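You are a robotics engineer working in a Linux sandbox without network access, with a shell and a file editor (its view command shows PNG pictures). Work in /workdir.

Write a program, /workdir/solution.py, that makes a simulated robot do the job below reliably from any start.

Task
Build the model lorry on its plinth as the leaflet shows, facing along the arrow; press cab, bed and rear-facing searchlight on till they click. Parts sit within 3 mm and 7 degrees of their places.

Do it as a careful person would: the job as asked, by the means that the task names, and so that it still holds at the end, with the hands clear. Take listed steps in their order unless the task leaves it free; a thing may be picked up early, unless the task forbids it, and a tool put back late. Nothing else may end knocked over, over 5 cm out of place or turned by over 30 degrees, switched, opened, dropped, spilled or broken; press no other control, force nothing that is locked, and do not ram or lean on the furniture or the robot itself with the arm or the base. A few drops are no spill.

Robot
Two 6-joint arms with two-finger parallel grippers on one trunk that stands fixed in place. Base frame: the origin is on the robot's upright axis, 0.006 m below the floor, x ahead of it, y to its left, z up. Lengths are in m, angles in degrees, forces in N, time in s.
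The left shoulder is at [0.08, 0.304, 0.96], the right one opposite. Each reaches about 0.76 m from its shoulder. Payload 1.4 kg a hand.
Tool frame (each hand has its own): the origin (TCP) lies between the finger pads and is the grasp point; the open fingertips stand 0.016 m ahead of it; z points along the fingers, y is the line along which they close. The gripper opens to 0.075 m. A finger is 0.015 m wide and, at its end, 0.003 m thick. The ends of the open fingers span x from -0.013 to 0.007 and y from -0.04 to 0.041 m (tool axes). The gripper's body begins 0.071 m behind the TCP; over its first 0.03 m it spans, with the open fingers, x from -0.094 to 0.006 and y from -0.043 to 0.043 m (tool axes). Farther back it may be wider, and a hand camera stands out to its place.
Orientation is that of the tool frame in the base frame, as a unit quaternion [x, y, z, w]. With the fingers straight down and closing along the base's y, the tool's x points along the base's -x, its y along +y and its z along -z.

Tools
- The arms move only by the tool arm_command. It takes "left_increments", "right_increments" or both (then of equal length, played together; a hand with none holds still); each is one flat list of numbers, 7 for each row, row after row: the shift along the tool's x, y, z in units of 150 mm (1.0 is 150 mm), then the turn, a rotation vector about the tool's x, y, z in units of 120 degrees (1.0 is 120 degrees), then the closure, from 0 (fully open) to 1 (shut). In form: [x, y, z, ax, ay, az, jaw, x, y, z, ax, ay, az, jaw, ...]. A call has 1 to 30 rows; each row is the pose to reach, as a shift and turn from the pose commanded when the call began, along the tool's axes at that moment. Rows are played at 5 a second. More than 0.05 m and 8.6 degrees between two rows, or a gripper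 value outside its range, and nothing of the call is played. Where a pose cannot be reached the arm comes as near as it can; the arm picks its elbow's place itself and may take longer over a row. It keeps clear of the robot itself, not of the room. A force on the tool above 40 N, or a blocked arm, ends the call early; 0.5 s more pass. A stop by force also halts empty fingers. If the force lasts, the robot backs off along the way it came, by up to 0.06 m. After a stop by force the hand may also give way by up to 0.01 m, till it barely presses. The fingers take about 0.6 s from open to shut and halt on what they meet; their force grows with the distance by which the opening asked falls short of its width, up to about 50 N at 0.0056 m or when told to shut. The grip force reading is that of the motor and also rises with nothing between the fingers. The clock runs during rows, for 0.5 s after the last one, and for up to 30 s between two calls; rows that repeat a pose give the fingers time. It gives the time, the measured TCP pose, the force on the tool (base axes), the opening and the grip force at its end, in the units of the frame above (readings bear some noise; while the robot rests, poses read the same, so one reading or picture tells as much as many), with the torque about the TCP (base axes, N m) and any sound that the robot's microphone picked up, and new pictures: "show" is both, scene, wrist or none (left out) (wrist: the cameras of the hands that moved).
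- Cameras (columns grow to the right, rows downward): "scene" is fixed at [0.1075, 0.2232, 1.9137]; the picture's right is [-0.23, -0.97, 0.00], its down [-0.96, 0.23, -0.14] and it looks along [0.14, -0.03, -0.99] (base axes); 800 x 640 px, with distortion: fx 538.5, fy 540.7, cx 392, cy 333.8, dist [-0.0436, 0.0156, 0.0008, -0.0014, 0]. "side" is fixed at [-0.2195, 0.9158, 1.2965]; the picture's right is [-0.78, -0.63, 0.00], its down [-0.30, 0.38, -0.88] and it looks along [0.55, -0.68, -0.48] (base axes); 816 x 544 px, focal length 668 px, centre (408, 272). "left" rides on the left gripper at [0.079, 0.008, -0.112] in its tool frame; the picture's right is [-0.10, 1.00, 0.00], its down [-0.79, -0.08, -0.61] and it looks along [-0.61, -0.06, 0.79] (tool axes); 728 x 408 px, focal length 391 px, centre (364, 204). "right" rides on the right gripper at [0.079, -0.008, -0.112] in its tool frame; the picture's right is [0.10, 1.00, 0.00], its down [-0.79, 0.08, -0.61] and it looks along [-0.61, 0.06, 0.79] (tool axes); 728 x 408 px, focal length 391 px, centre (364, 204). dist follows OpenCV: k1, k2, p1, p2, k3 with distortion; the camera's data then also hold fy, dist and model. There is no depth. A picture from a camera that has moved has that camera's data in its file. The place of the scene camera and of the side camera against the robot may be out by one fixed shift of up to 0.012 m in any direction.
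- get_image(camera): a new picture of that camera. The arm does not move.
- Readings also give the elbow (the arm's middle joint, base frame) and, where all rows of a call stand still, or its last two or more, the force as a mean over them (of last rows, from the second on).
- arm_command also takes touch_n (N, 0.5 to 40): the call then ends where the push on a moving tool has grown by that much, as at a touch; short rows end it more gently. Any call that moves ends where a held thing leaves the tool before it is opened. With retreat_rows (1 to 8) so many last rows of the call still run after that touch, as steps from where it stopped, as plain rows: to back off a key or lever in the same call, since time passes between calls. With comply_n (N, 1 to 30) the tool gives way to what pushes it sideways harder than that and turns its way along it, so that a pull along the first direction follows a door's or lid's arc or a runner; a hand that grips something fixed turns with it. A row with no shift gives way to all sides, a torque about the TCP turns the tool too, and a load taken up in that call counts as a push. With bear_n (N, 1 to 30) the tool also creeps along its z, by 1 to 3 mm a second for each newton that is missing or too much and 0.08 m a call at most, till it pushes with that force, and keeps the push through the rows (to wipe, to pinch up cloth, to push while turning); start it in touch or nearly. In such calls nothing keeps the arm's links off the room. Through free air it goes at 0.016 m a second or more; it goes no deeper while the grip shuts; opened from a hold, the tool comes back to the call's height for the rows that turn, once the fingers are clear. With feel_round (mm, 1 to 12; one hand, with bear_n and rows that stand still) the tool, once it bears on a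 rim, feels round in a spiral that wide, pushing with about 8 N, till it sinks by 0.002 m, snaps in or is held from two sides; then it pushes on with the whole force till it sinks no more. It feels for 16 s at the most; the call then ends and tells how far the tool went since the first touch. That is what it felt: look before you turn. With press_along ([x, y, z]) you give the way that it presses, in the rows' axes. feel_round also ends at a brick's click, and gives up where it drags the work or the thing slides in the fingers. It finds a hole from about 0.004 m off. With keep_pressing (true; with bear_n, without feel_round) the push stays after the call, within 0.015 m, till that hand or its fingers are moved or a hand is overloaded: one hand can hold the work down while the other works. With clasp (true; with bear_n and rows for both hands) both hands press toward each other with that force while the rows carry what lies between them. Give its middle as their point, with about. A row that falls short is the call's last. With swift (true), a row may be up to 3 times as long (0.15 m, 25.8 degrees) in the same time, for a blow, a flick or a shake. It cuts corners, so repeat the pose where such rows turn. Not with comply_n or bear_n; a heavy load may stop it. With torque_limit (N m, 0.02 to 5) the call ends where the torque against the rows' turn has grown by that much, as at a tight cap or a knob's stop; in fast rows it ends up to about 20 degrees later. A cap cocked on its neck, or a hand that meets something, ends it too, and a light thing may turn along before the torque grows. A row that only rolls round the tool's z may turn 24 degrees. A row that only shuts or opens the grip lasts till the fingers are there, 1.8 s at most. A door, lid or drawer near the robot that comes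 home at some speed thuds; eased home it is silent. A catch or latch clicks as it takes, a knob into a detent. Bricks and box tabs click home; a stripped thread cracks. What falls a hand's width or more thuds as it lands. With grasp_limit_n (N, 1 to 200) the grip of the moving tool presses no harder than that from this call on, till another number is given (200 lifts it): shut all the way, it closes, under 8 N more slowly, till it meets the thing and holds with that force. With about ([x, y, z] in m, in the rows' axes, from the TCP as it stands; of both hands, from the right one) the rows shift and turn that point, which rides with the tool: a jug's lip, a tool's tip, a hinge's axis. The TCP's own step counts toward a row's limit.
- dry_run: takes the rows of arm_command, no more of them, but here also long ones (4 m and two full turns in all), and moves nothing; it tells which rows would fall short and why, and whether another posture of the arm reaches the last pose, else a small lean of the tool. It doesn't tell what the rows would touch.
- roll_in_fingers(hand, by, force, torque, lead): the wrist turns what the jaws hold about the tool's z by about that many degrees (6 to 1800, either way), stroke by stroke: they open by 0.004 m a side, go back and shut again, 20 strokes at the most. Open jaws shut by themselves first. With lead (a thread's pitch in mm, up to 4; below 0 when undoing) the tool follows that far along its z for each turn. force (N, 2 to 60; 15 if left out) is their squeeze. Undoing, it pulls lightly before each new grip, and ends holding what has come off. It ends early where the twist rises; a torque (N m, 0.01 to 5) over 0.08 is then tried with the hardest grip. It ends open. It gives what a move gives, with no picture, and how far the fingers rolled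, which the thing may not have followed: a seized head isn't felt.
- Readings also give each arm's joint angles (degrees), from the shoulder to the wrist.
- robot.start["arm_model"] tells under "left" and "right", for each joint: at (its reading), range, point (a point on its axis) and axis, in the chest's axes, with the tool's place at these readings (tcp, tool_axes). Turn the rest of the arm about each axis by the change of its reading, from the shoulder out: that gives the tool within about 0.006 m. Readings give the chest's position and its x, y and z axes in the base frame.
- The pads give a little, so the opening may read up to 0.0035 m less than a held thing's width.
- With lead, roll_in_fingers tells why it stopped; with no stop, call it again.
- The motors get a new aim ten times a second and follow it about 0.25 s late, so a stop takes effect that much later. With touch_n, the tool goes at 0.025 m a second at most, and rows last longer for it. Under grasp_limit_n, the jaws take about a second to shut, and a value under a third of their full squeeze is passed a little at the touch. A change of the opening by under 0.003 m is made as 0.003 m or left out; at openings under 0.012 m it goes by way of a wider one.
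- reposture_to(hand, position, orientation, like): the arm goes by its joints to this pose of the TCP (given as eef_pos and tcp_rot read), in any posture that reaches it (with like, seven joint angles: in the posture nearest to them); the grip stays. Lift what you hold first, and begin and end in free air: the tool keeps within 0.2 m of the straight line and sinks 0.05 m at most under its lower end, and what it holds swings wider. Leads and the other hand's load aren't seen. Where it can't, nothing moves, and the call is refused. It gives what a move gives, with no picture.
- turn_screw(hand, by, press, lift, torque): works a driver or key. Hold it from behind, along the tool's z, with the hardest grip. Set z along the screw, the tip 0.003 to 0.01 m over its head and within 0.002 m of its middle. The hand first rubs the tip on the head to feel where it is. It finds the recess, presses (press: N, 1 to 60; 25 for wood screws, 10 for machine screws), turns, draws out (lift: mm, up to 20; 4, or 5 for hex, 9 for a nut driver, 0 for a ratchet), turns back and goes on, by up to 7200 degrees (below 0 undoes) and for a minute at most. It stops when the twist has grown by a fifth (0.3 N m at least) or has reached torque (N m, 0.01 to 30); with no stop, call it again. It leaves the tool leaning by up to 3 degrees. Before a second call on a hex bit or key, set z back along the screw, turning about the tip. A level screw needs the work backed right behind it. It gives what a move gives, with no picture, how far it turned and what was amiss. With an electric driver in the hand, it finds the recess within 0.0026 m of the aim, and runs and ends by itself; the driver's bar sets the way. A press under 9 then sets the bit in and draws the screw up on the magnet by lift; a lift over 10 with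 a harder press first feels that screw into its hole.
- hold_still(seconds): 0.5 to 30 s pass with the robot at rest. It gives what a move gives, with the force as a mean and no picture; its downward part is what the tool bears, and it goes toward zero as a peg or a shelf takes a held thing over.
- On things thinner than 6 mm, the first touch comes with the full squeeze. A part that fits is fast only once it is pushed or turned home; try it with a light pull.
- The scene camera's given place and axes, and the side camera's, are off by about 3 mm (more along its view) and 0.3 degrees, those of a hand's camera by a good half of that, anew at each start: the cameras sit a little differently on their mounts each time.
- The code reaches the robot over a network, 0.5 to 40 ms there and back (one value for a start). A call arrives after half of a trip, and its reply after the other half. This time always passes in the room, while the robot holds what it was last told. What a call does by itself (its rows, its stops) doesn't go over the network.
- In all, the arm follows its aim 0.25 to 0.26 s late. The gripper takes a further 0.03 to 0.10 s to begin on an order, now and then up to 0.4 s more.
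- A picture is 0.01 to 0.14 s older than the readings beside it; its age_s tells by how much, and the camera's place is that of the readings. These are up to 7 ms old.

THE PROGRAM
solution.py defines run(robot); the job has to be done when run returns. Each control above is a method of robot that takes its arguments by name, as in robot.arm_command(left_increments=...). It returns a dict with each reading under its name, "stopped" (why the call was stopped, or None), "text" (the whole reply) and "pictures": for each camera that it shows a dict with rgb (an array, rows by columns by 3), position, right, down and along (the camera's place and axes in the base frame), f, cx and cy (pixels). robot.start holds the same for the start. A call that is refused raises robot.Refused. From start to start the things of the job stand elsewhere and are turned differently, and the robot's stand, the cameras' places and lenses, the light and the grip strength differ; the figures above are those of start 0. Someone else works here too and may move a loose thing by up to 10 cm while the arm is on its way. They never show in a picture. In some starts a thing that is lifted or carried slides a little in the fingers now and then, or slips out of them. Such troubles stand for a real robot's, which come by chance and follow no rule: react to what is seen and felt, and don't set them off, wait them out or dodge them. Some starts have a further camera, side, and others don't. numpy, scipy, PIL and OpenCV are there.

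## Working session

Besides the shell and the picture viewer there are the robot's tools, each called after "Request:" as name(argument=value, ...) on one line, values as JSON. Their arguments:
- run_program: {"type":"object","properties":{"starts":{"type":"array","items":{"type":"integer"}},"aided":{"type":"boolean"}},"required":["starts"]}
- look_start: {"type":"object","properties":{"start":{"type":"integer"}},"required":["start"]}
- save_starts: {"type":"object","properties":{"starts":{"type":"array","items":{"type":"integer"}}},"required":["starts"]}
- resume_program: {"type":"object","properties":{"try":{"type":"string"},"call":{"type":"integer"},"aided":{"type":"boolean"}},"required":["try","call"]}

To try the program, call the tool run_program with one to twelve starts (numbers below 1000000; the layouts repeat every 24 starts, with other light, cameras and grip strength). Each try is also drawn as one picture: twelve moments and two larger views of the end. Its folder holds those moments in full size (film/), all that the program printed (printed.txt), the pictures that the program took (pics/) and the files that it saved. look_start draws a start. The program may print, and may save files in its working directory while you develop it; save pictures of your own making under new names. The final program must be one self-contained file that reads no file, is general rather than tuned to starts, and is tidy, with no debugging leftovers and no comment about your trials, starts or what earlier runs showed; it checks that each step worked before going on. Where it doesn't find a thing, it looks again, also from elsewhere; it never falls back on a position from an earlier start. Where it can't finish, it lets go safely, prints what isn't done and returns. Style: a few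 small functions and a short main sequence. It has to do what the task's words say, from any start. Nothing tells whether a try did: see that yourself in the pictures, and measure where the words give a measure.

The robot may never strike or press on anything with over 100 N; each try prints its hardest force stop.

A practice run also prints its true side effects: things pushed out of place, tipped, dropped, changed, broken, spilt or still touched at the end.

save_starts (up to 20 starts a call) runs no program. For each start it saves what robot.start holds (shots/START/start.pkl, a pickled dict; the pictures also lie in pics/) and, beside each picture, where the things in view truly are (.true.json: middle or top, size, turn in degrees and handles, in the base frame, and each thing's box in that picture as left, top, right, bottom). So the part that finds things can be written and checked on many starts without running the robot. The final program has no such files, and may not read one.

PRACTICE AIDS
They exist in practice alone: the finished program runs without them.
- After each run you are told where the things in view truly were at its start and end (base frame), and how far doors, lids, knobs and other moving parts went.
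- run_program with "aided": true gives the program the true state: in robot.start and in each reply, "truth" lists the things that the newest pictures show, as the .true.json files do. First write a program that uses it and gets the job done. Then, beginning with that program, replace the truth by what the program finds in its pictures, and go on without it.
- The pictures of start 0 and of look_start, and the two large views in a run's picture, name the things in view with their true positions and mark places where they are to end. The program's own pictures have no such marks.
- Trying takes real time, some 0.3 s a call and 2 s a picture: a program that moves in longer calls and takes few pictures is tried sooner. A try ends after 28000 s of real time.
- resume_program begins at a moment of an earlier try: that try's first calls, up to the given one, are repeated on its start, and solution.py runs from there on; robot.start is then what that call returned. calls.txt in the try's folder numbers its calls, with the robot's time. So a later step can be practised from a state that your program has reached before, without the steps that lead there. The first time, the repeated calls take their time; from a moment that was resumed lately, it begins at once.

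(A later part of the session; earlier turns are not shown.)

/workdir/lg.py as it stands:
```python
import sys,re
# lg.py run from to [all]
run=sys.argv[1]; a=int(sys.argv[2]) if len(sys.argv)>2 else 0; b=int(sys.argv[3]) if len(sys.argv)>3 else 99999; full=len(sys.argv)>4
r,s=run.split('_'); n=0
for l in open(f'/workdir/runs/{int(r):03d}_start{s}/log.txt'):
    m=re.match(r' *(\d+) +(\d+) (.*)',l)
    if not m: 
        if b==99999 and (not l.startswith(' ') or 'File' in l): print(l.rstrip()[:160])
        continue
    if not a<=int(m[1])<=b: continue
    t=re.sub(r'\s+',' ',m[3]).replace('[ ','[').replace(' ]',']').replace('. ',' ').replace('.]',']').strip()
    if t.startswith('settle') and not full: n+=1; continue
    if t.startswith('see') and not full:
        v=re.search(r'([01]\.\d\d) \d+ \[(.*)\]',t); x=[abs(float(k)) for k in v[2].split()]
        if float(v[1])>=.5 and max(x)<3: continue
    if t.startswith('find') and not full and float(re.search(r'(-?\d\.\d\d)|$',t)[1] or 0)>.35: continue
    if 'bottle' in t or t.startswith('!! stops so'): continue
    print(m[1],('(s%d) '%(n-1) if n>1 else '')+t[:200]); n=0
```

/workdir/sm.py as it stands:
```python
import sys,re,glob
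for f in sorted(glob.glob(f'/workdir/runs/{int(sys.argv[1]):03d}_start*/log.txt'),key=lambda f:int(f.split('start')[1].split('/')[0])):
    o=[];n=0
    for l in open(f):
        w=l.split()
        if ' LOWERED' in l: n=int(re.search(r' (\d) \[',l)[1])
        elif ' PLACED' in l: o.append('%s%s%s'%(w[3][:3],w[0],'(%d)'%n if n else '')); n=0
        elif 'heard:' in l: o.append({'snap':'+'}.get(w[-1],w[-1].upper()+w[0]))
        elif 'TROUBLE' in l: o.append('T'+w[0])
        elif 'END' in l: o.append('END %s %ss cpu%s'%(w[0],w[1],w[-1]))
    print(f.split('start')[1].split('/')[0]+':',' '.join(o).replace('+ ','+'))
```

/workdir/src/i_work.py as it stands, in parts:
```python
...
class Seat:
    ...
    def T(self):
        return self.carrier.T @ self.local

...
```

Request:
run_program(starts=[5012,5023,5024,5025,5026,5027,5028,5029,5030,5031,5032,5033])

```text
start 5012: the program ran to its end; ended at 1861 s after 1550 calls; force stops 0; side effects: none; picture: runs/058_start5012/film.png
truly, at the start (base frame, m): wheel axle middle [0.429, 0.198, 0.761], turned 38.0 degrees; wheel axle middle [0.347, 0.049, 0.761], turned 18.0 degrees; wheel axle middle [0.412, 0.32, 0.761], turned -166.0 degrees; lorry chassis middle [0.208, 0.32, 0.758], turned -49.0 degrees; model radiator middle [0.497, -0.514, 0.76], turned 102.0 degrees; lorry bonnet middle [0.36, -0.467, 0.758], turned 164.0 degrees; spare wheel middle [0.43, -0.24, 0.747], turned -3.0 degrees; side board middle [0.524, -0.31, 0.762], turned -106.0 degrees; side board middle [0.559, -0.319, 0.762], turned -106.0 degrees; tail board middle [0.594, -0.329, 0.762], turned -106.0 degrees; lorry cab middle [0.361, -0.135, 0.764], turned 21.0 degrees; lorry bed middle [0.418, -0.345, 0.765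], turned 9.0 degrees; searchlight middle [0.534, -0.208, 0.758], turned -83.0 degrees; slotted block middle [0.559, -0.319, 0.749], turned -106.0 degrees
truly, at the end (base frame, m): wheel axle middle [0.48, -0.117, 0.775], turned 103.0 degrees; wheel axle middle [0.442, 0.043, 0.775], turned 103.0 degrees; wheel axle middle [0.469, -0.069, 0.775], turned -77.0 degrees; lorry chassis middle [0.458, -0.027, 0.787], turned -77.0 degrees; model radiator middle [0.434, 0.073, 0.815], turned -77.0 degrees; lorry bonnet middle [0.442, 0.041, 0.813], turned -77.0 degrees; spare wheel middle [0.477, -0.108, 0.819], turned 89.0 degrees; side board middle [0.511, -0.078, 0.826], turned 104.0 degrees; side board middle [0.433, -0.097, 0.826], turned 104.0 degrees; tail board middle [0.486, -0.143, 0.826], turned 14.0 degrees; lorry cab middle [0.452, -0.004, 0.828], turned -76.0 degrees; lorry bed middle [0.473, -0.09, 0.821], turned -76.0 degrees; searchlight middle [0.468, -0.069, 0.857], turned -76.0 degrees
The lorry is built.

start 5023: the program ran to its end; ended at 1507 s after 1386 calls; force stops 0; side effects: none; picture: runs/058_start5023/film.png
truly, at the start (base frame, m): wheel axle middle [0.314, 0.082, 0.756], turned -143.0 degrees; wheel axle middle [0.51, 0.362, 0.756], turned 126.0 degrees; wheel axle middle [0.489, 0.262, 0.756], turned -74.0 degrees; lorry chassis middle [0.325, 0.309, 0.752], turned -93.0 degrees; model radiator middle [0.471, -0.237, 0.755], turned 166.0 degrees; lorry bonnet middle [0.585, -0.323, 0.753], turned 70.0 degrees; spare wheel middle [0.242, -0.042, 0.742], turned -178.0 degrees; side board middle [0.37, -0.368, 0.757], turned -79.0 degrees; side board middle [0.405, -0.361, 0.757], turned -79.0 degrees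; tail board middle [0.441, -0.355, 0.757], turned -79.0 degrees; lorry cab middle [0.306, -0.487, 0.759], turned -174.0 degrees; lorry bed middle [0.202, -0.417, 0.76], turned 94.0 degrees; searchlight middle [0.298, -0.113, 0.753], turned -8.0 degrees; slotted block middle [0.405, -0.361, 0.743], turned -79.0 degrees; leaflet middle [0.715, -0.005, 0.868], turned -105.0 degrees
truly, at the end (base frame, m): wheel axle middle [0.45, 0.026, 0.77], turned -96.0 degrees; wheel axle middle [0.437, -0.089, 0.77], turned 84.0 degrees; wheel axle middle [0.431, -0.137, 0.77], turned -96.0 degrees; lorry chassis middle [0.442, -0.045, 0.781], turned -96.0 degrees; model radiator middle [0.452, 0.057, 0.81], turned -96.0 degrees; lorry bonnet middle [0.449, 0.024, 0.808], turned 84.0 degrees; spare wheel middle [0.432, -0.129, 0.813], turned 67.0 degrees; side board middle [0.395, -0.103, 0.82], turned 84.0 degrees; side board middle [0.475, -0.112, 0.82], turned 84.0 degrees; tail board middle [0.429, -0.163, 0.82], turned -6.0 degrees; lorry cab middle [0.444, -0.022, 0.823], turned -96.0 degrees; lorry bed middle [0.435, -0.11, 0.815], turned -96.0 degrees; searchlight middle [0.437, -0.089, 0.852], turned -96.0 degrees
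Setback: the axle is not where it was
The lorry is built.

start 5024: the program ran to its end; ended at 1499 s after 1381 calls; force stops 0; side effects: none; picture: runs/058_start5024/film.png
truly, at the start (base frame, m): wheel axle middle [0.556, 0.187, 0.753], turned -159.0 degrees; wheel axle middle [0.58, 0.316, 0.753], turned -102.0 degrees; wheel axle middle [0.631, 0.379, 0.753], turned 77.0 degrees; lorry chassis middle [0.366, 0.301, 0.749], turned -93.0 degrees; model radiator middle [0.549, -0.097, 0.752], turned 102.0 degrees; lorry bonnet middle [0.274, -0.109, 0.75], turned 35.0 degrees; spare wheel middle [0.311, 0.076, 0.739], turned 2.0 degrees; side board middle [0.428, -0.235, 0.754], turned -82.0 degrees; side board middle [0.464, -0.23, 0.754], turned -82.0 degrees; tail board middle [0.5, -0.225, 0.754], turned -82.0 degrees; lorry cab middle [0.209, -0.427, 0.756], turned 90.0 degrees; lorry bed middle [0.299, -0.276, 0.757], turned 10.0 degrees; searchlight middle [0.517, -0.373, 0.75], turned -150.0 degrees; slotted block middle [0.464, -0.23, 0.74], turned -82.0 degrees
truly, at the end (base frame, m): wheel axle middle [0.474, 0.077, 0.767], turned -99.0 degrees; wheel axle middle [0.449, -0.086, 0.767], turned -99.0 degrees; wheel axle middle [0.457, -0.038, 0.767], turned 81.0 degrees; lorry chassis middle [0.463, 0.006, 0.778], turned -99.0 degrees; model radiator middle [0.479, 0.107, 0.807], turned -99.0 degrees; lorry bonnet middle [0.474, 0.075, 0.805], turned 81.0 degrees; spare wheel middle [0.45, -0.077, 0.81], turned -23.0 degrees; side board middle [0.414, -0.05, 0.817], turned -100.0 degrees; side board middle [0.494, -0.062, 0.817], turned -99.0 degrees; tail board middle [0.445, -0.112, 0.817], turned 171.0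 degrees; lorry cab middle [0.467, 0.029, 0.82], turned -99.0 degrees; lorry bed middle [0.453, -0.059, 0.812], turned -99.0 degrees; searchlight middle [0.457, -0.038, 0.849], turned -99.0 degrees
The lorry is built.

start 5025: the program ran to its end; ended at 1901 s after 1929 calls; force stops 0; side effects: none; picture: runs/058_start5025/film.png
truly, at the start (base frame, m): wheel axle middle [0.583, 0.246, 0.762], turned -160.0 degrees; wheel axle middle [0.391, 0.049, 0.762], turned -171.0 degrees; wheel axle middle [0.674, 0.378, 0.762], turned 7.0 degrees; lorry chassis middle [0.411, 0.404, 0.758], turned -92.0 degrees; model radiator middle [0.398, -0.055, 0.761], turned -119.0 degrees; lorry bonnet middle [0.301, -0.044, 0.759], turned -39.0 degrees; spare wheel middle [0.643, 0.09, 0.748], turned 30.0 degrees; side board middle [0.547, -0.321, 0.763], turned -71.0 degrees; side board middle [0.581, -0.309, 0.763], turned -71.0 degrees; tail board middle [0.615, -0.298, 0.763], turned -71.0 degrees; lorry cab middle [0.359, -0.372, 0.765], turned -82.0 degrees; lorry bed middle [0.346, -0.176, 0.766], turned 86.0 degrees; searchlight middle [0.494, -0.203, 0.759], turned -15.0 degrees; slotted block middle [0.581, -0.309, 0.749], turned -71.0 degrees
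truly, at the end (base frame, m): wheel axle middle [0.504, -0.103, 0.776], turned -101.0 degrees; wheel axle middle [0.536, 0.058, 0.776], turned -101.0 degrees; wheel axle middle [0.513, -0.056, 0.776], turned 79.0 degrees; lorry chassis middle [0.522, -0.012, 0.788], turned -101.0 degrees; model radiator middle [0.541, 0.088, 0.816], turned -101.0 degrees; lorry bonnet middle [0.535, 0.056, 0.814], turned 78.0 degrees; spare wheel middle [0.504, -0.095, 0.819], turned -141.0 degrees; side board middle [0.47, -0.065, 0.826], turned 79.0 degrees; side board middle [0.548, -0.082, 0.826], turned 79.0 degrees; tail board middle [0.498, -0.129, 0.826], turned -11.0 degrees; lorry cab middle [0.526, 0.011, 0.829], turned -101.0 degrees; lorry bed middle [0.509, -0.076, 0.821], turned -101.0 degrees; searchlight middle [0.513, -0.055, 0.858], turned -101.0 degrees
Setback: the grip on the searchlight failed
The lorry is built.

start 5026: the program ran to its end; ended at 1798 s after 1636 calls; force stops 0; side effects: none; picture: runs/058_start5026/film.png
truly, at the start (base frame, m): wheel axle middle [0.466, 0.401, 0.76], turned 25.0 degrees; wheel axle middle [0.329, 0.168, 0.76], turned -84.0 degrees; wheel axle middle [0.363, 0.601, 0.76], turned 3.0 degrees; lorry chassis middle [0.231, 0.4, 0.756], turned -82.0 degrees; model radiator middle [0.444, -0.199, 0.759], turned -77.0 degrees; lorry bonnet middle [0.375, 0.087, 0.757], turned 86.0 degrees; spare wheel middle [0.238, 0.118, 0.746], turned -53.0 degrees; side board middle [0.559, -0.129, 0.761], turned -69.0 degrees; side board middle [0.593, -0.116, 0.761], turned -69.0 degrees; tail board middle [0.626, -0.103, 0.761], turned -69.0 degrees; lorry cab middle [0.448, -0.093, 0.762], turned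 18.0 degrees; lorry bed middle [0.313, -0.091, 0.764], turned 132.0 degrees; searchlight middle [0.476, -0.279, 0.756], turned -147.0 degrees
truly, at the end (base frame, m): wheel axle middle [0.47, 0.083, 0.774], turned 99.0 degrees; wheel axle middle [0.444, 0.244, 0.774], turned -81.0 degrees; wheel axle middle [0.463, 0.13, 0.774], turned -81.0 degrees; lorry chassis middle [0.455, 0.174, 0.785], turned -81.0 degrees; model radiator middle [0.438, 0.275, 0.814], turned -81.0 degrees; lorry bonnet middle [0.444, 0.243, 0.812], turned 99.0 degrees; spare wheel middle [0.469, 0.091, 0.817], turned 79.0 degrees; side board middle [0.426, 0.105, 0.824], turned -81.0 degrees; side board middle [0.504, 0.118, 0.824], turned -81.0 degrees; tail board middle [0.474, 0.056, 0.824], turned 9.0 degrees; lorry cab middle [0.451, 0.197, 0.827], turned -81.0 degrees; lorry bed middle [0.466, 0.109, 0.819], turned -81.0 degrees; searchlight middle [0.462, 0.13, 0.856], turned -80.0 degrees
The lorry is built.

start 5027: the program ran to its end; ended at 1702 s after 1640 calls; force stops 0; side effects: none; picture: runs/058_start5027/film.png
truly, at the start (base frame, m): wheel axle middle [0.432, 0.287, 0.764], turned -105.0 degrees; wheel axle middle [0.317, 0.368, 0.764], turned 86.0 degrees; wheel axle middle [0.541, 0.412, 0.764], turned -7.0 degrees; lorry chassis middle [0.28, 0.195, 0.76], turned 80.0 degrees; model radiator middle [0.52, -0.094, 0.763], turned 51.0 degrees; lorry bonnet middle [0.333, -0.312, 0.761], turned -93.0 degrees; spare wheel middle [0.535, 0.245, 0.75], turned -65.0 degrees; side board middle [0.394, -0.235, 0.765], turned -111.0 degrees; side board middle [0.427, -0.248, 0.765], turned -111.0 degrees; tail board middle [0.461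, -0.261, 0.765], turned -111.0 degrees; lorry cab middle [0.298, -0.169, 0.766], turned -157.0 degrees; lorry bed middle [0.269, -0.012, 0.768], turned -169.0 degrees; searchlight middle [0.396, -0.081, 0.761], turned -154.0 degrees; slotted block middle [0.427, -0.248, 0.751], turned -111.0 degrees; leaflet middle [0.687, 0.097, 0.875], turned -92.0 degrees
truly, at the end (base frame, m): wheel axle middle [0.427, 0.165, 0.778], turned -90.0 degrees; wheel axle middle [0.426, 0.0, 0.778], turned 90.0 degrees; wheel axle middle [0.426, 0.048, 0.778], turned -90.0 degrees; lorry chassis middle [0.426, 0.093, 0.789], turned -90.0 degrees; model radiator middle [0.427, 0.195, 0.818], turned -90.0 degrees; lorry bonnet middle [0.427, 0.162, 0.816], turned -90.0 degrees; spare wheel middle [0.426, 0.01, 0.821], turned -99.0 degrees; side board middle [0.466, 0.03, 0.828], turned -90.0 degrees; side board middle [0.386, 0.03, 0.828], turned -90.0 degrees; tail board middle [0.425, -0.027, 0.828], turned 179.0 degrees; lorry cab middle [0.426, 0.116, 0.831], turned -90.0 degrees; lorry bed middle [0.426, 0.027, 0.823], turned -90.0 degrees; searchlight middle [0.426, 0.049, 0.86], turned -90.0 degrees
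The lorry is built.

start 5028: the program ran to its end; ended at 842 s after 617 calls; force stops 0; side effects: none; picture: runs/058_start5028/film.png
truly, at the start (base frame, m): wheel axle middle [0.538, 0.208, 0.757], turned -167.0 degrees; wheel axle middle [0.55, 0.337, 0.757], turned -37.0 degrees; wheel axle middle [0.426, 0.373, 0.757], turned 85.0 degrees; lorry chassis middle [0.355, 0.078, 0.754], turned -99.0 degrees; model radiator middle [0.297, -0.525, 0.756], turned 84.0 degrees; lorry bonnet middle [0.738, -0.313, 0.754], turned 96.0 degrees; spare wheel middle [0.615, 0.069, 0.743], turned -104.0 degrees; side board middle [0.589, -0.285, 0.758], turned -108.0 degrees; side board middle [0.623, -0.296, 0.758], turned -108.0 degrees; tail board middle [0.658, -0.307, 0.758], turned -108.0 degrees; lorry cab middle [0.492, -0.472, 0.76], turned -40.0 degrees; lorry bed middle [0.308, -0.304, 0.761], turned 100.0 degrees; searchlight middle [0.514, -0.337, 0.754], turned -90.0 degrees
truly, at the end (base frame, m): wheel axle middle [0.503, 0.05, 0.771], turned -95.0 degrees; wheel axle middle [0.488, -0.114, 0.772], turned -95.0 degrees; wheel axle middle [0.492, -0.066, 0.772], turned 85.0 degrees; lorry chassis middle [0.496, -0.022, 0.783], turned -95.0 degrees; model radiator middle [0.297, -0.525, 0.756], turned 84.0 degrees; lorry bonnet middle [0.799, -0.319, 0.754], turned 96.0 degrees; spare wheel middle [0.615, 0.069, 0.743], turned -104.0 degrees; side board middle [0.589, -0.285, 0.758], turned -108.0 degrees; side board middle [0.623, -0.296, 0.758], turned -108.0 degrees; tail board middle [0.658, -0.307, 0.758], turned -108.0 degrees; lorry cab middle [0.492, -0.472, 0.76], turned -40.0 degrees; lorry bed middle [0.308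, -0.304, 0.761], turned 100.0 degrees; searchlight middle [0.514, -0.337, 0.754], turned -90.0 degrees
Setback: no way to bring the bonnet to its place
Setback: no way to bring the bonnet to its place
Setback: no way to bring the bonnet to its place
Setback: no way to bring the bonnet to its place
Setback: no way to bring the bonnet to its place
Setback: no way to bring the bonnet to its place
Setback: no way to bring the bonnet to its place
Setback: no way to bring the bonnet to its place
Setback: no way to bring the bonnet to its place
Setback: no way to bring the bonnet to its place
Not done: bonnet, radiator, cab, bed, spare wheel, side board, side board, tail board, searchlight

start 5029: the program ran to its end; ended at 1549 s after 1423 calls; force stops 0; side effects: none; picture: runs/058_start5029/film.png
truly, at the start (base frame, m): wheel axle middle [0.508, 0.054, 0.756], turned 22.0 degrees; wheel axle middle [0.447, 0.311, 0.756], turned -170.0 degrees; wheel axle middle [0.329, 0.268, 0.756], turned 148.0 degrees; lorry chassis middle [0.212, 0.233, 0.752], turned -83.0 degrees; model radiator middle [0.5, -0.143, 0.755], turned -32.0 degrees; lorry bonnet middle [0.247, -0.034, 0.753], turned -141.0 degrees; spare wheel middle [0.251, 0.068, 0.742], turned 50.0 degrees; side board middle [0.37, -0.366, 0.757], turned -87.0 degrees; side board middle [0.406, -0.364, 0.757], turned -87.0 degrees; tail board middle [0.442, -0.363, 0.757], turned -87.0 degrees; lorry cab middle [0.602, -0.401, 0.758], turned 83.0 degrees; lorry bed middle [0.283, -0.222, 0.76], turned 19.0 degrees; searchlight middle [0.354, -0.495, 0.752], turned -155.0 degrees; slotted block middle [0.406, -0.364, 0.743], turned -87.0 degrees; leaflet middle [0.679, 0.013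, 0.867], turned -87.0 degrees
truly, at the end (base frame, m): wheel axle middle [0.392, 0.038, 0.77], turned 93.0 degrees; wheel axle middle [0.398, -0.078, 0.77], turned -87.0 degrees; wheel axle middle [0.401, -0.125, 0.77], turned 93.0 degrees; lorry chassis middle [0.395, -0.033, 0.781], turned -87.0 degrees; model radiator middle [0.389, 0.069, 0.81], turned -86.0 degrees; lorry bonnet middle [0.391, 0.036, 0.808], turned -86.0 degrees; spare wheel middle [0.4, -0.117, 0.813], turned -28.0 degrees; side board middle [0.359, -0.098, 0.82], turned 93.0 degrees; side board middle [0.439, -0.094, 0.82], turned 93.0 degrees; tail board middle [0.403, -0.152, 0.82], turned 3.0 degrees; lorry cab middle [0.394, -0.01, 0.823], turned -87.0 degrees; lorry bed middle [0.399, -0.099, 0.815], turned -87.0 degrees; searchlight middle [0.398, -0.077, 0.852], turned -87.0 degrees
The lorry is built.

start 5030: the program ran to its end; ended at 2048 s after 1892 calls; force stops 0; side effects: none; picture: runs/058_start5030/film.png
truly, at the start (base frame, m): wheel axle middle [0.526, 0.599, 0.768], turned -67.0 degrees; wheel axle middle [0.467, 0.426, 0.768], turned -177.0 degrees; wheel axle middle [0.307, 0.643, 0.768], turned -27.0 degrees; lorry chassis middle [0.341, 0.364, 0.764], turned -92.0 degrees; model radiator middle [0.491, -0.344, 0.767], turned 157.0 degrees; lorry bonnet middle [0.661, -0.214, 0.765], turned -2.0 degrees; spare wheel middle [0.561, -0.016, 0.754], turned -51.0 degrees; side board middle [0.548, -0.113, 0.769], turned -101.0 degrees; side board middle [0.583, -0.12, 0.769], turned -101.0 degrees; tail board middle [0.618, -0.127, 0.769], turned -101.0 degrees; lorry cab middle [0.373, -0.184, 0.771], turned 83.0 degrees;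 lorry bed middle [0.371, 0.129, 0.772], turned 175.0 degrees; searchlight middle [0.364, -0.078, 0.765], turned 74.0 degrees; slotted block middle [0.583, -0.12, 0.755], turned -101.0 degrees
truly, at the end (base frame, m): wheel axle middle [0.518, 0.107, 0.782], turned -81.0 degrees; wheel axle middle [0.493, 0.269, 0.782], turned 99.0 degrees; wheel axle middle [0.511, 0.155, 0.782], turned 99.0 degrees; lorry chassis middle [0.504, 0.198, 0.794], turned -81.0 degrees; model radiator middle [0.488, 0.299, 0.822], turned -82.0 degrees; lorry bonnet middle [0.493, 0.267, 0.82], turned 99.0 degrees; spare wheel middle [0.517, 0.115, 0.825], turned -61.0 degrees; side board middle [0.553, 0.143, 0.832], turned 99.0 degrees; side board middle [0.474, 0.13, 0.832], turned -81.0 degrees; tail board middle [0.523, 0.08, 0.832], turned 9.0 degrees; lorry cab middle [0.5, 0.221, 0.835], turned -81.0 degrees; lorry bed middle [0.514, 0.133, 0.827], turned -81.0 degrees; searchlight middle [0.511, 0.155, 0.864], turned -81.0 degrees
Setback: the axle is not where it was
Setback: no hand gets at the slotted block
Setback: no hand gets at the slotted block
The lorry is built.

start 5031: the program ran to its end; ended at 1431 s after 1278 calls; force stops 0; side effects: none; picture: runs/058_start5031/film.png
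truly, at the start (base frame, m): wheel axle middle [0.316, -0.002, 0.758], turned -23.0 degrees; wheel axle middle [0.614, 0.147, 0.758], turned -117.0 degrees; wheel axle middle [0.49, 0.041, 0.758], turned 25.0 degrees; lorry chassis middle [0.284, 0.308, 0.755], turned -114.0 degrees; model radiator middle [0.258, -0.565, 0.757], turned 29.0 degrees; lorry bonnet middle [0.475, -0.307, 0.755], turned -13.0 degrees; spare wheel middle [0.25, 0.103, 0.744], turned 53.0 degrees; side board middle [0.363, -0.421, 0.759], turned -111.0 degrees; side board middle [0.397, -0.433, 0.759], turned -111.0 degrees; tail board middle [0.431, -0.446, 0.759], turned -111.0 degrees; lorry cab middle [0.225, -0.374, 0.761], turned -38.0 degrees; lorry bed middle [0.272, -0.141, 0.763], turned 70.0 degrees; searchlight middle [0.317, -0.26, 0.755], turned -70.0 degrees; slotted block middle [0.397, -0.433, 0.746], turned -111.0 degrees; leaflet middle [0.694, -0.14, 0.87], turned -104.0 degrees
truly, at the end (base frame, m): wheel axle middle [0.411, -0.035, 0.772], turned -98.0 degrees; wheel axle middle [0.395, -0.149, 0.772], turned -98.0 degrees; wheel axle middle [0.388, -0.197, 0.773], turned 82.0 degrees; lorry chassis middle [0.401, -0.106, 0.784], turned -98.0 degrees; model radiator middle [0.415, -0.004, 0.812], turned -98.0 degrees; lorry bonnet middle [0.41, -0.037, 0.81], turned -98.0 degrees; spare wheel middle [0.388, -0.19, 0.816], turned 9.0 degrees; side board middle [0.431, -0.174, 0.823], turned 82.0 degrees; side board middle [0.351, -0.163, 0.823], turned 82.0 degrees; tail board middle [0.383, -0.224, 0.823], turned -8.0 degrees; lorry cab middle [0.404, -0.083, 0.825], turned -98.0 degrees; lorry bed middle [0.391, -0.171, 0.818], turned -98.0 degrees;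 searchlight middle [0.394, -0.149, 0.854], turned -98.0 degrees
The lorry is built.

start 5032: the program ran to its end; ended at 1539 s after 1403 calls; force stops 0; side effects: none; picture: runs/058_start5032/film.png
truly, at the start (base frame, m): wheel axle middle [0.57, 0.233, 0.767], turned 145.0 degrees; wheel axle middle [0.465, 0.222, 0.767], turned 23.0 degrees; wheel axle middle [0.604, 0.358, 0.767], turned 11.0 degrees; lorry chassis middle [0.334, 0.277, 0.763], turned -81.0 degrees; model radiator middle [0.536, -0.178, 0.766], turned 163.0 degrees; lorry bonnet middle [0.402, -0.159, 0.764], turned -92.0 degrees; spare wheel middle [0.367, 0.111, 0.753], turned 170.0 degrees; side board middle [0.534, -0.302, 0.768], turned -111.0 degrees; side board middle [0.568, -0.314, 0.768], turned -111.0 degrees; tail board middle [0.602, -0.327, 0.768], turned -111.0 degrees; lorry cab middle [0.379, -0.405, 0.769], turned -145.0 degrees; lorry bed middle [0.339, -0.003, 0.771], turned 22.0 degrees; searchlight middle [0.552, -0.428, 0.763], turned -132.0 degrees; slotted block middle [0.568, -0.314, 0.754], turned -111.0 degrees
truly, at the end (base frame, m): wheel axle middle [0.505, -0.101, 0.781], turned 91.0 degrees; wheel axle middle [0.501, 0.063, 0.781], turned 91.0 degrees; wheel axle middle [0.504, -0.053, 0.781], turned 91.0 degrees; lorry chassis middle [0.502, -0.009, 0.792], turned -89.0 degrees; model radiator middle [0.499, 0.093, 0.821], turned -89.0 degrees; lorry bonnet middle [0.5, 0.06, 0.819], turned -89.0 degrees; spare wheel middle [0.504, -0.093, 0.824], turned 146.0 degrees; side board middle [0.544, -0.071, 0.831], turned -88.0 degrees; side board middle [0.463, -0.073, 0.831], turned -89.0 degrees; tail board middle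 [0.505, -0.129, 0.831], turned -179.0 degrees; lorry cab middle [0.502, 0.014, 0.834], turned -89.0 degrees; lorry bed middle [0.504, -0.075, 0.826], turned -89.0 degrees; searchlight middle [0.503, -0.053, 0.863], turned -89.0 degrees
The lorry is built.

start 5033: the program ran to its end; ended at 1727 s after 1551 calls; force stops 0; side effects: none; picture: runs/058_start5033/film.png
truly, at the start (base frame, m): wheel axle middle [0.515, 0.211, 0.766], turned -100.0 degrees; wheel axle middle [0.672, 0.279, 0.766], turned 51.0 degrees; wheel axle middle [0.629, 0.39, 0.766], turned 104.0 degrees; lorry chassis middle [0.353, 0.407, 0.763], turned -100.0 degrees; model radiator middle [0.255, -0.367, 0.765], turned -162.0 degrees; lorry bonnet middle [0.428, -0.372, 0.763], turned 146.0 degrees; spare wheel middle [0.358, 0.036, 0.752], turned -109.0 degrees; side board middle [0.369, -0.233, 0.767], turned -76.0 degrees; side board middle [0.404, -0.225, 0.767], turned -76.0 degrees; tail board middle [0.439, -0.216, 0.767], turned -76.0 degrees; lorry cab middle [0.235, -0.219, 0.769], turned 157.0 degrees; lorry bed middle [0.264, -0.07, 0.77], turned 0.0 degrees; searchlight middle [0.34, -0.369, 0.763], turned 6.0 degrees; slotted block middle [0.404, -0.225, 0.754], turned -76.0 degrees
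truly, at the end (base frame, m): wheel axle middle [0.473, 0.112, 0.78], turned -106.0 degrees; wheel axle middle [0.439, -0.049, 0.78], turned 78.0 degrees; wheel axle middle [0.449, -0.002, 0.78], turned 78.0 degrees; lorry chassis middle [0.458, 0.042, 0.792], turned -102.0 degrees; model radiator middle [0.48, 0.142, 0.82], turned -104.0 degrees; lorry bonnet middle [0.473, 0.11, 0.818], turned -103.0 degrees; spare wheel middle [0.44, -0.04, 0.824], turned 47.0 degrees; side board middle [0.405, -0.011, 0.831], turned 78.0 degrees; side board middle [0.484, -0.029, 0.831], turned 78.0 degrees; tail board middle [0.433, -0.075, 0.831], turned -12.0 degrees; lorry cab middle [0.463, 0.065, 0.834], turned -103.0 degrees; lorry bed middle [0.444, -0.022, 0.826], turned -102.0 degrees; searchlight middle [0.449, -0.001, 0.862], turned -102.0 degrees
Setback: the axle is not where it was
The lorry is built.
```

```bash
cd /workdir; python3 sm.py 58; grep -H "UNHEARD" runs/058*/log.txt | cut -c6-140
```

```text
5012: axl103 axl147 axl189 cha323 bon367 rad421 cab505 cab532 +bed590 spa638 sid708 sid764 tai817 +sea909 END 919 1593s cpu263
5023: axl95 T109 axl160 axl213 cha268 bon329 rad380 +cab437 +bed517 spa559 sid616 sid668 tai715 +sea806 END 828 1221s cpu96
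5024: axl87 axl133 axl181 cha232 bon291 rad383 +cab445 +bed526 spa577 sid642 sid689 tai741 +sea800 END 820 1188s cpu88
5025: axl153 axl220 axl273 cha347 bon412 rad477 +cab547 cab573 +bed682 bed708 spa761 sid848 sid914 tai961 T1004 +sea1070 sea1100 END 1122 1569s cpu112
5026: axl87 axl134 axl180 cha229 bon279 rad329 +cab430 cab463 +bed544 bed572 spa619 sid714 sid766 tai818 +sea880 sea910 END 964 1545s cpu186
5027: axl103 axl153 axl199 cha248 bon305 rad390 +cab463 cab495 +bed604(2) bed631 spa682 sid747 sid803 tai859 +sea921 sea953 END 974 1377s cpu102
5028: axl84 axl135 axl188 cha238 T250 T262 T273 T284 T296 T306 T318 T331 T342 T354 END 364 615s cpu57
5029: axl121 axl226(2) axl272 cha320 bon366 rad417 +cab509 +bed571 spa621 sid676 sid730 tai780 +sea831 END 852 1272s cpu99
5030: axl93 axl138 T151 axl196 cha241 bon324 rad418 +cab519 cab546 +bed628(1) bed658 spa707 T720 T728 sid821 sid874 tai924 +sea1029 sea1055 END 1117 1731s cpu212
5031: axl112 axl184(2) axl229 cha297 bon344 rad390 +cab471 +bed520 spa567 sid616 sid665 tai719 +sea768 END 779 1205s cpu96
5032: axl104 axl153 axl204 cha254 bon297 rad350 +cab421 +bed480 spa535 sid608 sid667 tai721 +sea815 END 833 1269s cpu103
5033: T61 axl103 axl149 axl198 cha245 bon301 rad391(1) +cab463 cab493 +bed562 bed590 spa645 sid702 sid752 tai802 +sea884 sea910 END 924 1476s cpu103
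058_start5012/log.txt: 527 1044 UNHEARD [ 1.7  0.  -0.1  0.1 -0.2  0.6]
058_start5025/log.txt: 568  842 UNHEARD [ 0.5  0.1  0.1 -0.1 -0.3 -0.2]
058_start5025/log.txt: 703 1003 UNHEARD [ 0.3 -0.9 -0.7  0.   0.2 -0.2]
058_start5025/log.txt:1095 1546 UNHEARD [ 0.3 -0.   0.5 -0.4  0.6 -0.1]
058_start5026/log.txt: 458  742 UNHEARD [-0.1 -0.2  0.1 -0.  -0.6 -0.3]
058_start5026/log.txt: 567  889 UNHEARD [-0.7 -0.5 -1.1 -0.2  0.1  0.3]
058_start5026/log.txt: 905 1481 UNHEARD [ 1.2 -0.   1.3 -0.4  0.2  0.5]
058_start5027/log.txt: 490  746 UNHEARD [-0.4 -0.2 -0.2 -0.  -0.1  0.5]
058_start5027/log.txt: 626  918 UNHEARD [-0.8  0.5 -1.  -0.1  0.1 -0.4]
058_start5027/log.txt: 948 1352 UNHEARD [ 0.2  0.   0.8 -0.4  0.8 -0.1]
058_start5030/log.txt: 541  831 UNHEARD [-0.  -0.5 -0.1 -0.5 -0.4  0.1]
058_start5030/log.txt: 653  971 UNHEARD [-0.7  0.1 -0.9  0.   0.1  0.3]
058_start5030/log.txt:1050 1659 UNHEARD [-0.4 -0.3 -0.4 -0.3 -0.1 -0.2]
058_start5033/log.txt: 488  817 UNHEARD [-0.3 -0.2 -0.1 -0.1  0.  -0.2]
058_start5033/log.txt: 585  942 UNHEARD [-0.7 -0.4 -1.1 -0.1  0.   0.1]
058_start5033/log.txt: 905 1451 UNHEARD [1.1 0.1 0.  0.  0.2 0.1]
```

View /workdir/runs/058_start5028/film.png

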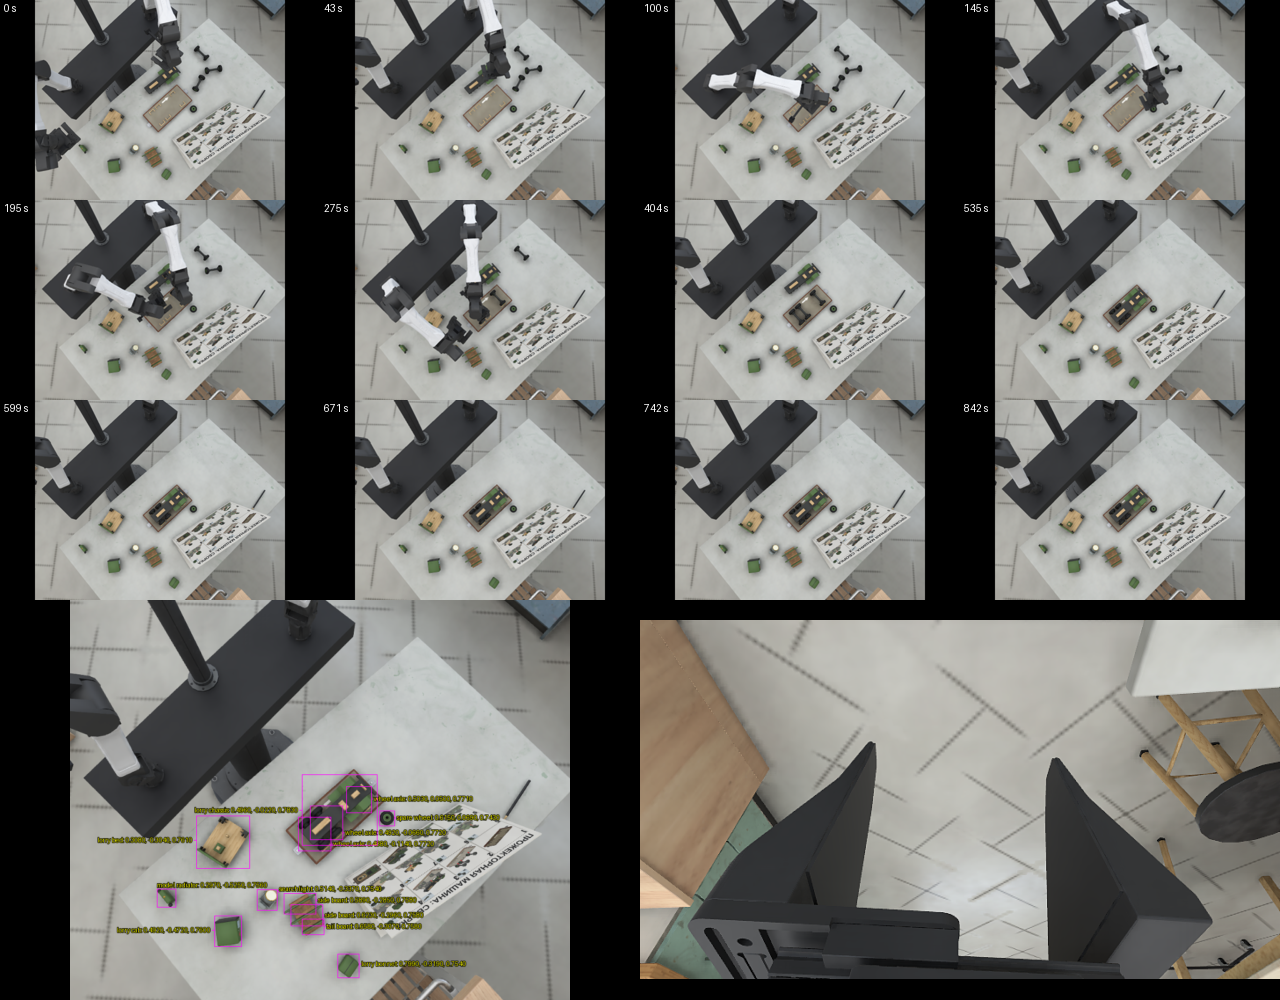

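```bash
cd /workdir && python3 lg.py 58_5012 480 533 all | grep -v "settle\| see " | cut -c1-170; python3 lg.py 58_5028 236 275 | cut -c1-170; python3 lg.py 58_5030 707 770 | cut -c1-170;  python3 lg.py 58_5025 975 1030 | cut -c1-170
```

```text
484 hover [-0.3 -0.4 10.2 0.3 -0.7 0.3]
485 sunk [-0.3 0.7 5.9 0.7 -0.7 0.3]
486 shaken [1.2 1.4 1.2 1.6 -1.5 -0.1]
488 LOWERED cab 0 [0.5 0.7 1.6 1.6 -1.5 0]
489 pressed 5.83 [0.3 -0 -0.8 -0.1 -0.1 -0] [2.3, -0.2, 5.6]
490 pressed 7.67 [0.4 -0 -1.1 -0.1 -0.1 -0] [2.6, 0.8, 6.7]
491 pressed 9.5 [0.5 -0 -1.4 -0.1 -0.1 -0] [0.5, -2.2, 9.2]
492 pressed 11.33 [0.3 -0 -1.6 -0 -0.3 0.1] [-1.6, -0.5, 10.6]
493 pressed 13.17 [0.1 -0.1 -1.9 0 -0.4 0.2] [-2.4, -0.8, 13.3]
494 pressed 15.0 [-0 -0.2 -2.3 0 -0.5 0.3] [-1.5, -0.7, 13.9]
495 pressed 16.83 [-0.1 -0.1 -2.4 0.1 -0.6 0.4] [0.1, -0.8, 16.3]
499 UNCLICKED [0.1 0.2 0.3 0.5 -0.5 0.8]
505 PLACED cab [[True, True], [True, True]] lorry [0.6 1 0.4] [0.3 0.1 0.1 0 0 0.9]
511 doubted
517 gripped 57.5 59 [0.4 0.2 -0.5 -0.3 -0.6 -0.7]
519 pressed 8.29 [-0.1 -0.2 -0.4 -0 0 -0] [1.3, 0.1, 9.1]
520 pressed 12.57 [-0.2 -0.1 -0.8 0 0.1 -0] [-0.6, 0.2, 12.1]
521 pressed 16.86 [-0.2 -0 -1.4 0 0.2 -0.1] [3.1, 2.0, 16.3]
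522 pressed 21.14 [-0.6 0 -2.1 0.1 0.3 -0.1] [0.1, 0.1, 21.4]
523 pressed 25.43 [-2.4 -0.8 -4.4 -0.1 0.7 -0.1] [-3.5, -1.3, 24.2]
524 pressed 29.71 [-3.4 -1.3 -8.9 -0.3 1.1 -0.1] [4.2, 2.4, 28.0]
527 UNHEARD [1.7 0 -0.1 0.1 -0.2 0.6]
532 PLACED cab [[True, True]] lorry [0.6 1.2 0.3] [1.8 0.2 0.3 0.3 -0.4 0.8]
238 PLACED chassis [[True, True], [True, True]] lorry False [0.4 1.5 0.7 -0.1 0.2 0]
250 find r bonnet [0 0 0] [0 0 1]
250 TROUBLE no way to bring the bonnet to its place
262 TROUBLE no way to bring the bonnet to its place
273 TROUBLE no way to bring the bonnet to its place
707 PLACED spare wheel [[True, True], [True, True]] lorry [0.1 1.1 0.2] [-0.2 0.5 0.6 -0.8 1 -0.2]
720 doubted
720 see r side board 0.87 170 [1.7 0.4 0.2 2.3 10.2 0]
720 see r side board 0.73 231 [-1.5 0.9 0 -1.8 -10 0]
720 TROUBLE no hand gets at the slotted block
728 find r side board 0.01 0.01 [572.7 -119.3 756.5] [0 1 0]
728 find r tail board 0.11 0.11 [616.2 -127.5 757.1] [-0 1 -0]
728 find r side board 0.09 0.08 [548 -113.7 756.2] [-0 1 -0]
728 see r side board 0.89 185 [-1.4 0.2 -0.2 -1.8 -9.5 0.2]
728 TROUBLE no hand gets at the slotted block
736 find r tail board 0.14 0.13 [616.5 -129.1 766.2] [0 1 0]
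736 find r side board 0.18 0.18 [583.3 -124.2 756] [0 1 -0]
736 find r side board 0.12 0.12 [540.1 -115 766.1] [0 1 -0]
736 SHIFT slotted block 51.51 17
748 (s5) gripped 59.3 60 [0.6 0.6 0.6 0.2 0.8 0.1]
750 see r slotted block 0.35 286 [0.1 -0.1 -0 -0.1 -0.1 0]
750 HELD slotted block 0.24 0.23 [-0.4 -0.1 0.7 0 -0.1 -0.4]
750 LOW -30 -30
753 see r slotted block 0.35 286 [0 0.1 -0.1 0.1 -0.2 0.1]
753 HELD slotted block 0.24 0.22 [-5.5 0 -4.3 0.5 -8.8 -0.6]
755 see r slotted block 0.30 286 [0 0 -0.2 0.2 -0.3 0.1]
755 HELD slotted block 0.23 0.22 [-0.1 -0.2 0.2 1.3 -0.4 -0.7]
757 (s1) see r slotted block 0.30 288 [0 -0 -0.2 0.1 -0.3 0.1]
757 HELD slotted block 0.22 0.21 [0.1 -0.2 -0.2 0.9 -0.3 0.3]
757 hover [0 0.3 3.7 -0.1 0.1 -1]
758 sunk [-1.4 0.1 0.6 -0.2 0.3 -0.9]
759 see r slotted block 0.32 287 [0 0 -0.1 0.2 -0.4 0.1]
759 HELD slotted block 0.22 0.22 [0.5 -0 -1.1 0.4 -0.5 -0.5]
759 LOWERED slotted block 0 [-1.4 0.1 0.6 -0.2 0.3 -0.9]
976 doubted
976 see r searchlight 0.57 520 [2.5 2.2 -0.8 2.4 -0.8 -4.9]
992 (s13) see r searchlight 0.40 581 [-0.4 0.4 0.2 0.2 -0 0]
1004 (s9) gripped 37.0 42 [-2.2 3.6 -0.5 0.9 -1.3 2.5]
1004 TROUBLE the grip on the searchlight failed
1014 see l tail board 0.00 0 [0 0 0 0 0 0]
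1020 find r searchlight 0.34 0.21 0.14 [488.5 -176.8 751.4] [-1 -0 0.1]
1020 PLAN searchlight 11.3 [('r', 42, 67)]
1024 doubted
1024 see r searchlight 0.71 479 [-6.4 2.6 0.2 -0 -0.1 8.3]
```

```bash
cd /workdir && grep -v dry_run runs/058_start5012/calls.txt | sed -n '486,496p;524,528p'; head -3 runs/058_start5012/calls.txt; python3 lg.py 58_5012 527 527 all; cp solution.py /tmp/sol58.py
cat > solution.py <<'E'
import numpy as np
from scipy.spatial.transform import Rotation
def run(robot):
    r=robot.hold_still(seconds=0.5)
    side=min(('left','right'),key=lambda s:abs(r[s+'_finger_gap']-0.0575))
    R=Rotation.from_quat(r[side+'_tcp_rot']).as_matrix()
    rows=[list(R.T@[0,0,k*2/150])+[0,0,0,1] for k in range(1,11)]
    a=robot.arm_command(**{side+'_increments':[float(x) for row in rows for x in row]})
    print(side,r[side+'_eef_pos'],a[side+'_eef_pos'],a[side+'_wrist_force'],a['text'].partition('heard')[2][:30])
E
```

```text
810 1097.8 s arm_command
811 1097.8 s get_image
812 1098.0 s get_image
814 1099.5 s arm_command
816 1100.9 s arm_command
818 1102.3 s arm_command
820 1103.7 s arm_command
822 1105.1 s arm_command
824 1106.5 s arm_command
826 1107.8 s arm_command
828 1109.0 s arm_command
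877 1150.5 s arm_command
879 1152.3 s arm_command
881 1153.5 s arm_command
882 1153.5 s get_image
884 1154.9 s arm_command
1 0.3 s get_image
2 0.4 s dry_run
3 7.0 s arm_command
527 see r cab 0.87 360 [-0.1 -0.2 -0.4 -0.2 0 0.4]
527 see r chassis 0.71 228 [-1.3 -0.1 -0.8 -0 -0.1 -0.2]
527 UNHEARD [1.7 0 -0.1 0.1 -0.2 0.6]
```

Request:
resume_program(try="058_start5012", call=882)

```text
start 5012: the program ran to its end; ended at 1157 s after 2 calls; force stops 0; side effects: lorry cab is still touched; picture: runs/059_start5012/film.png
truly, at the start (base frame, m): wheel axle middle [0.429, 0.198, 0.761], turned 38.0 degrees; wheel axle middle [0.347, 0.049, 0.761], turned 18.0 degrees; wheel axle middle [0.412, 0.32, 0.761], turned -166.0 degrees; lorry chassis middle [0.208, 0.32, 0.758], turned -49.0 degrees; model radiator middle [0.497, -0.514, 0.76], turned 102.0 degrees; lorry bonnet middle [0.36, -0.467, 0.758], turned 164.0 degrees; spare wheel middle [0.43, -0.24, 0.747], turned -3.0 degrees; side board middle [0.524, -0.31, 0.762], turned -106.0 degrees; side board middle [0.559, -0.319, 0.762], turned -106.0 degrees; tail board middle [0.594, -0.329, 0.762], turned -106.0 degrees; lorry cab middle [0.361, -0.135, 0.764], turned 21.0 degrees; lorry bed middle [0.418, -0.345, 0.765], turned 9.0 degrees; searchlight middle [0.534, -0.208, 0.758], turned -83.0 degrees; slotted block middle [0.559, -0.319, 0.749], turned -106.0 degrees
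truly, at the end (base frame, m): wheel axle middle [0.48, -0.117, 0.775], turned 103.0 degrees; wheel axle middle [0.442, 0.042, 0.775], turned 103.0 degrees; wheel axle middle [0.469, -0.07, 0.776], turned -77.0 degrees; lorry chassis middle [0.458, -0.028, 0.789], turned -77.0 degrees; model radiator middle [0.434, 0.072, 0.817], turned -77.0 degrees; lorry bonnet middle [0.442, 0.039, 0.815], turned -77.0 degrees; spare wheel middle [0.43, -0.24, 0.747], turned -3.0 degrees; side board middle [0.524, -0.31, 0.762], turned -106.0 degrees; side board middle [0.559, -0.319, 0.762], turned -106.0 degrees; tail board middle [0.594, -0.329, 0.762], turned -106.0 degrees; lorry cab middle [0.453, -0.005, 0.831], turned -76.0 degrees; lorry bed middle [0.418, -0.345, 0.765], turned 9.0 degrees; searchlight middle [0.534, -0.208, 0.758], turned -83.0 degrees; leaflet middle [0.731, -0.05, 0.873], turned -79.0 degrees; slotted block middle [0.559, -0.319, 0.749], turned -106.0 degrees
right [0.4506, 0.0035, 0.8435] [0.4503, 0.0022, 0.8469] [-1.8, -1.2, -4.7]
```

```bash
cd /workdir && sed -i 's/k\*2\/150/k*5\/150/' solution.py && cat solution.py | sed -n 7p
```

```text
    rows=[list(R.T@[0,0,k*5/150])+[0,0,0,1] for k in range(1,11)]
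```

Request:
resume_program(try="058_start5012", call=882)

```text
start 5012: the program ran to its end; ended at 1157 s after 2 calls; force stops 0; side effects: lorry cab is still touched; picture: runs/060_start5012/film.png
truly, at the start (base frame, m): wheel axle middle [0.429, 0.198, 0.761], turned 38.0 degrees; wheel axle middle [0.347, 0.049, 0.761], turned 18.0 degrees; wheel axle middle [0.412, 0.32, 0.761], turned -166.0 degrees; lorry chassis middle [0.208, 0.32, 0.758], turned -49.0 degrees; model radiator middle [0.497, -0.514, 0.76], turned 102.0 degrees; lorry bonnet middle [0.36, -0.467, 0.758], turned 164.0 degrees; spare wheel middle [0.43, -0.24, 0.747], turned -3.0 degrees; side board middle [0.524, -0.31, 0.762], turned -106.0 degrees; side board middle [0.559, -0.319, 0.762], turned -106.0 degrees; tail board middle [0.594, -0.329, 0.762], turned -106.0 degrees; lorry cab middle [0.361, -0.135, 0.764], turned 21.0 degrees; lorry bed middle [0.418, -0.345, 0.765], turned 9.0 degrees; searchlight middle [0.534, -0.208, 0.758], turned -83.0 degrees; slotted block middle [0.559, -0.319, 0.749], turned -106.0 degrees
truly, at the end (base frame, m): wheel axle middle [0.48, -0.117, 0.775], turned 103.0 degrees; wheel axle middle [0.442, 0.042, 0.775], turned 103.0 degrees; wheel axle middle [0.469, -0.071, 0.776], turned -77.0 degrees; lorry chassis middle [0.451, -0.032, 0.81], turned -77.0 degrees; model radiator middle [0.429, 0.068, 0.836], turned -77.0 degrees; lorry bonnet middle [0.436, 0.036, 0.835], turned -77.0 degrees; spare wheel middle [0.43, -0.24, 0.747], turned -3.0 degrees; side board middle [0.524, -0.31, 0.762], turned -106.0 degrees; side board middle [0.559, -0.319, 0.762], turned -106.0 degrees; tail board middle [0.594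, -0.329, 0.762], turned -106.0 degrees; lorry cab middle [0.448, -0.008, 0.851], turned -76.0 degrees; lorry bed middle [0.418, -0.345, 0.765], turned 9.0 degrees; searchlight middle [0.534, -0.208, 0.758], turned -83.0 degrees; leaflet middle [0.731, -0.05, 0.873], turned -79.0 degrees; slotted block middle [0.559, -0.319, 0.749], turned -106.0 degrees
right [0.4507, 0.0034, 0.8434] [0.4463, -0.0004, 0.8672] [0.2, -0.3, -5.8]
```

Request:
save_starts(starts=[92,4004,167,54,174,4014,5028])

```text
shots/92: start.pkl, pics/000_scene.true.json, pics/000_right.true.json, pics/000_left.true.json, pics/000_side.true.json
shots/4004: start.pkl, pics/000_scene.true.json, pics/000_right.true.json, pics/000_left.true.json, pics/000_side.true.json
shots/167: start.pkl, pics/000_scene.true.json, pics/000_right.true.json, pics/000_left.true.json, pics/000_side.true.json
shots/54: start.pkl, pics/000_scene.true.json, pics/000_right.true.json, pics/000_left.true.json, pics/000_side.true.json
shots/174: start.pkl, pics/000_scene.true.json, pics/000_right.true.json, pics/000_left.true.json, pics/000_side.true.json
shots/4014: start.pkl, pics/000_scene.true.json, pics/000_right.true.json, pics/000_left.true.json, pics/000_side.true.json
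shots/5028: start.pkl, pics/000_scene.true.json, pics/000_right.true.json, pics/000_left.true.json, pics/000_side.true.json
```

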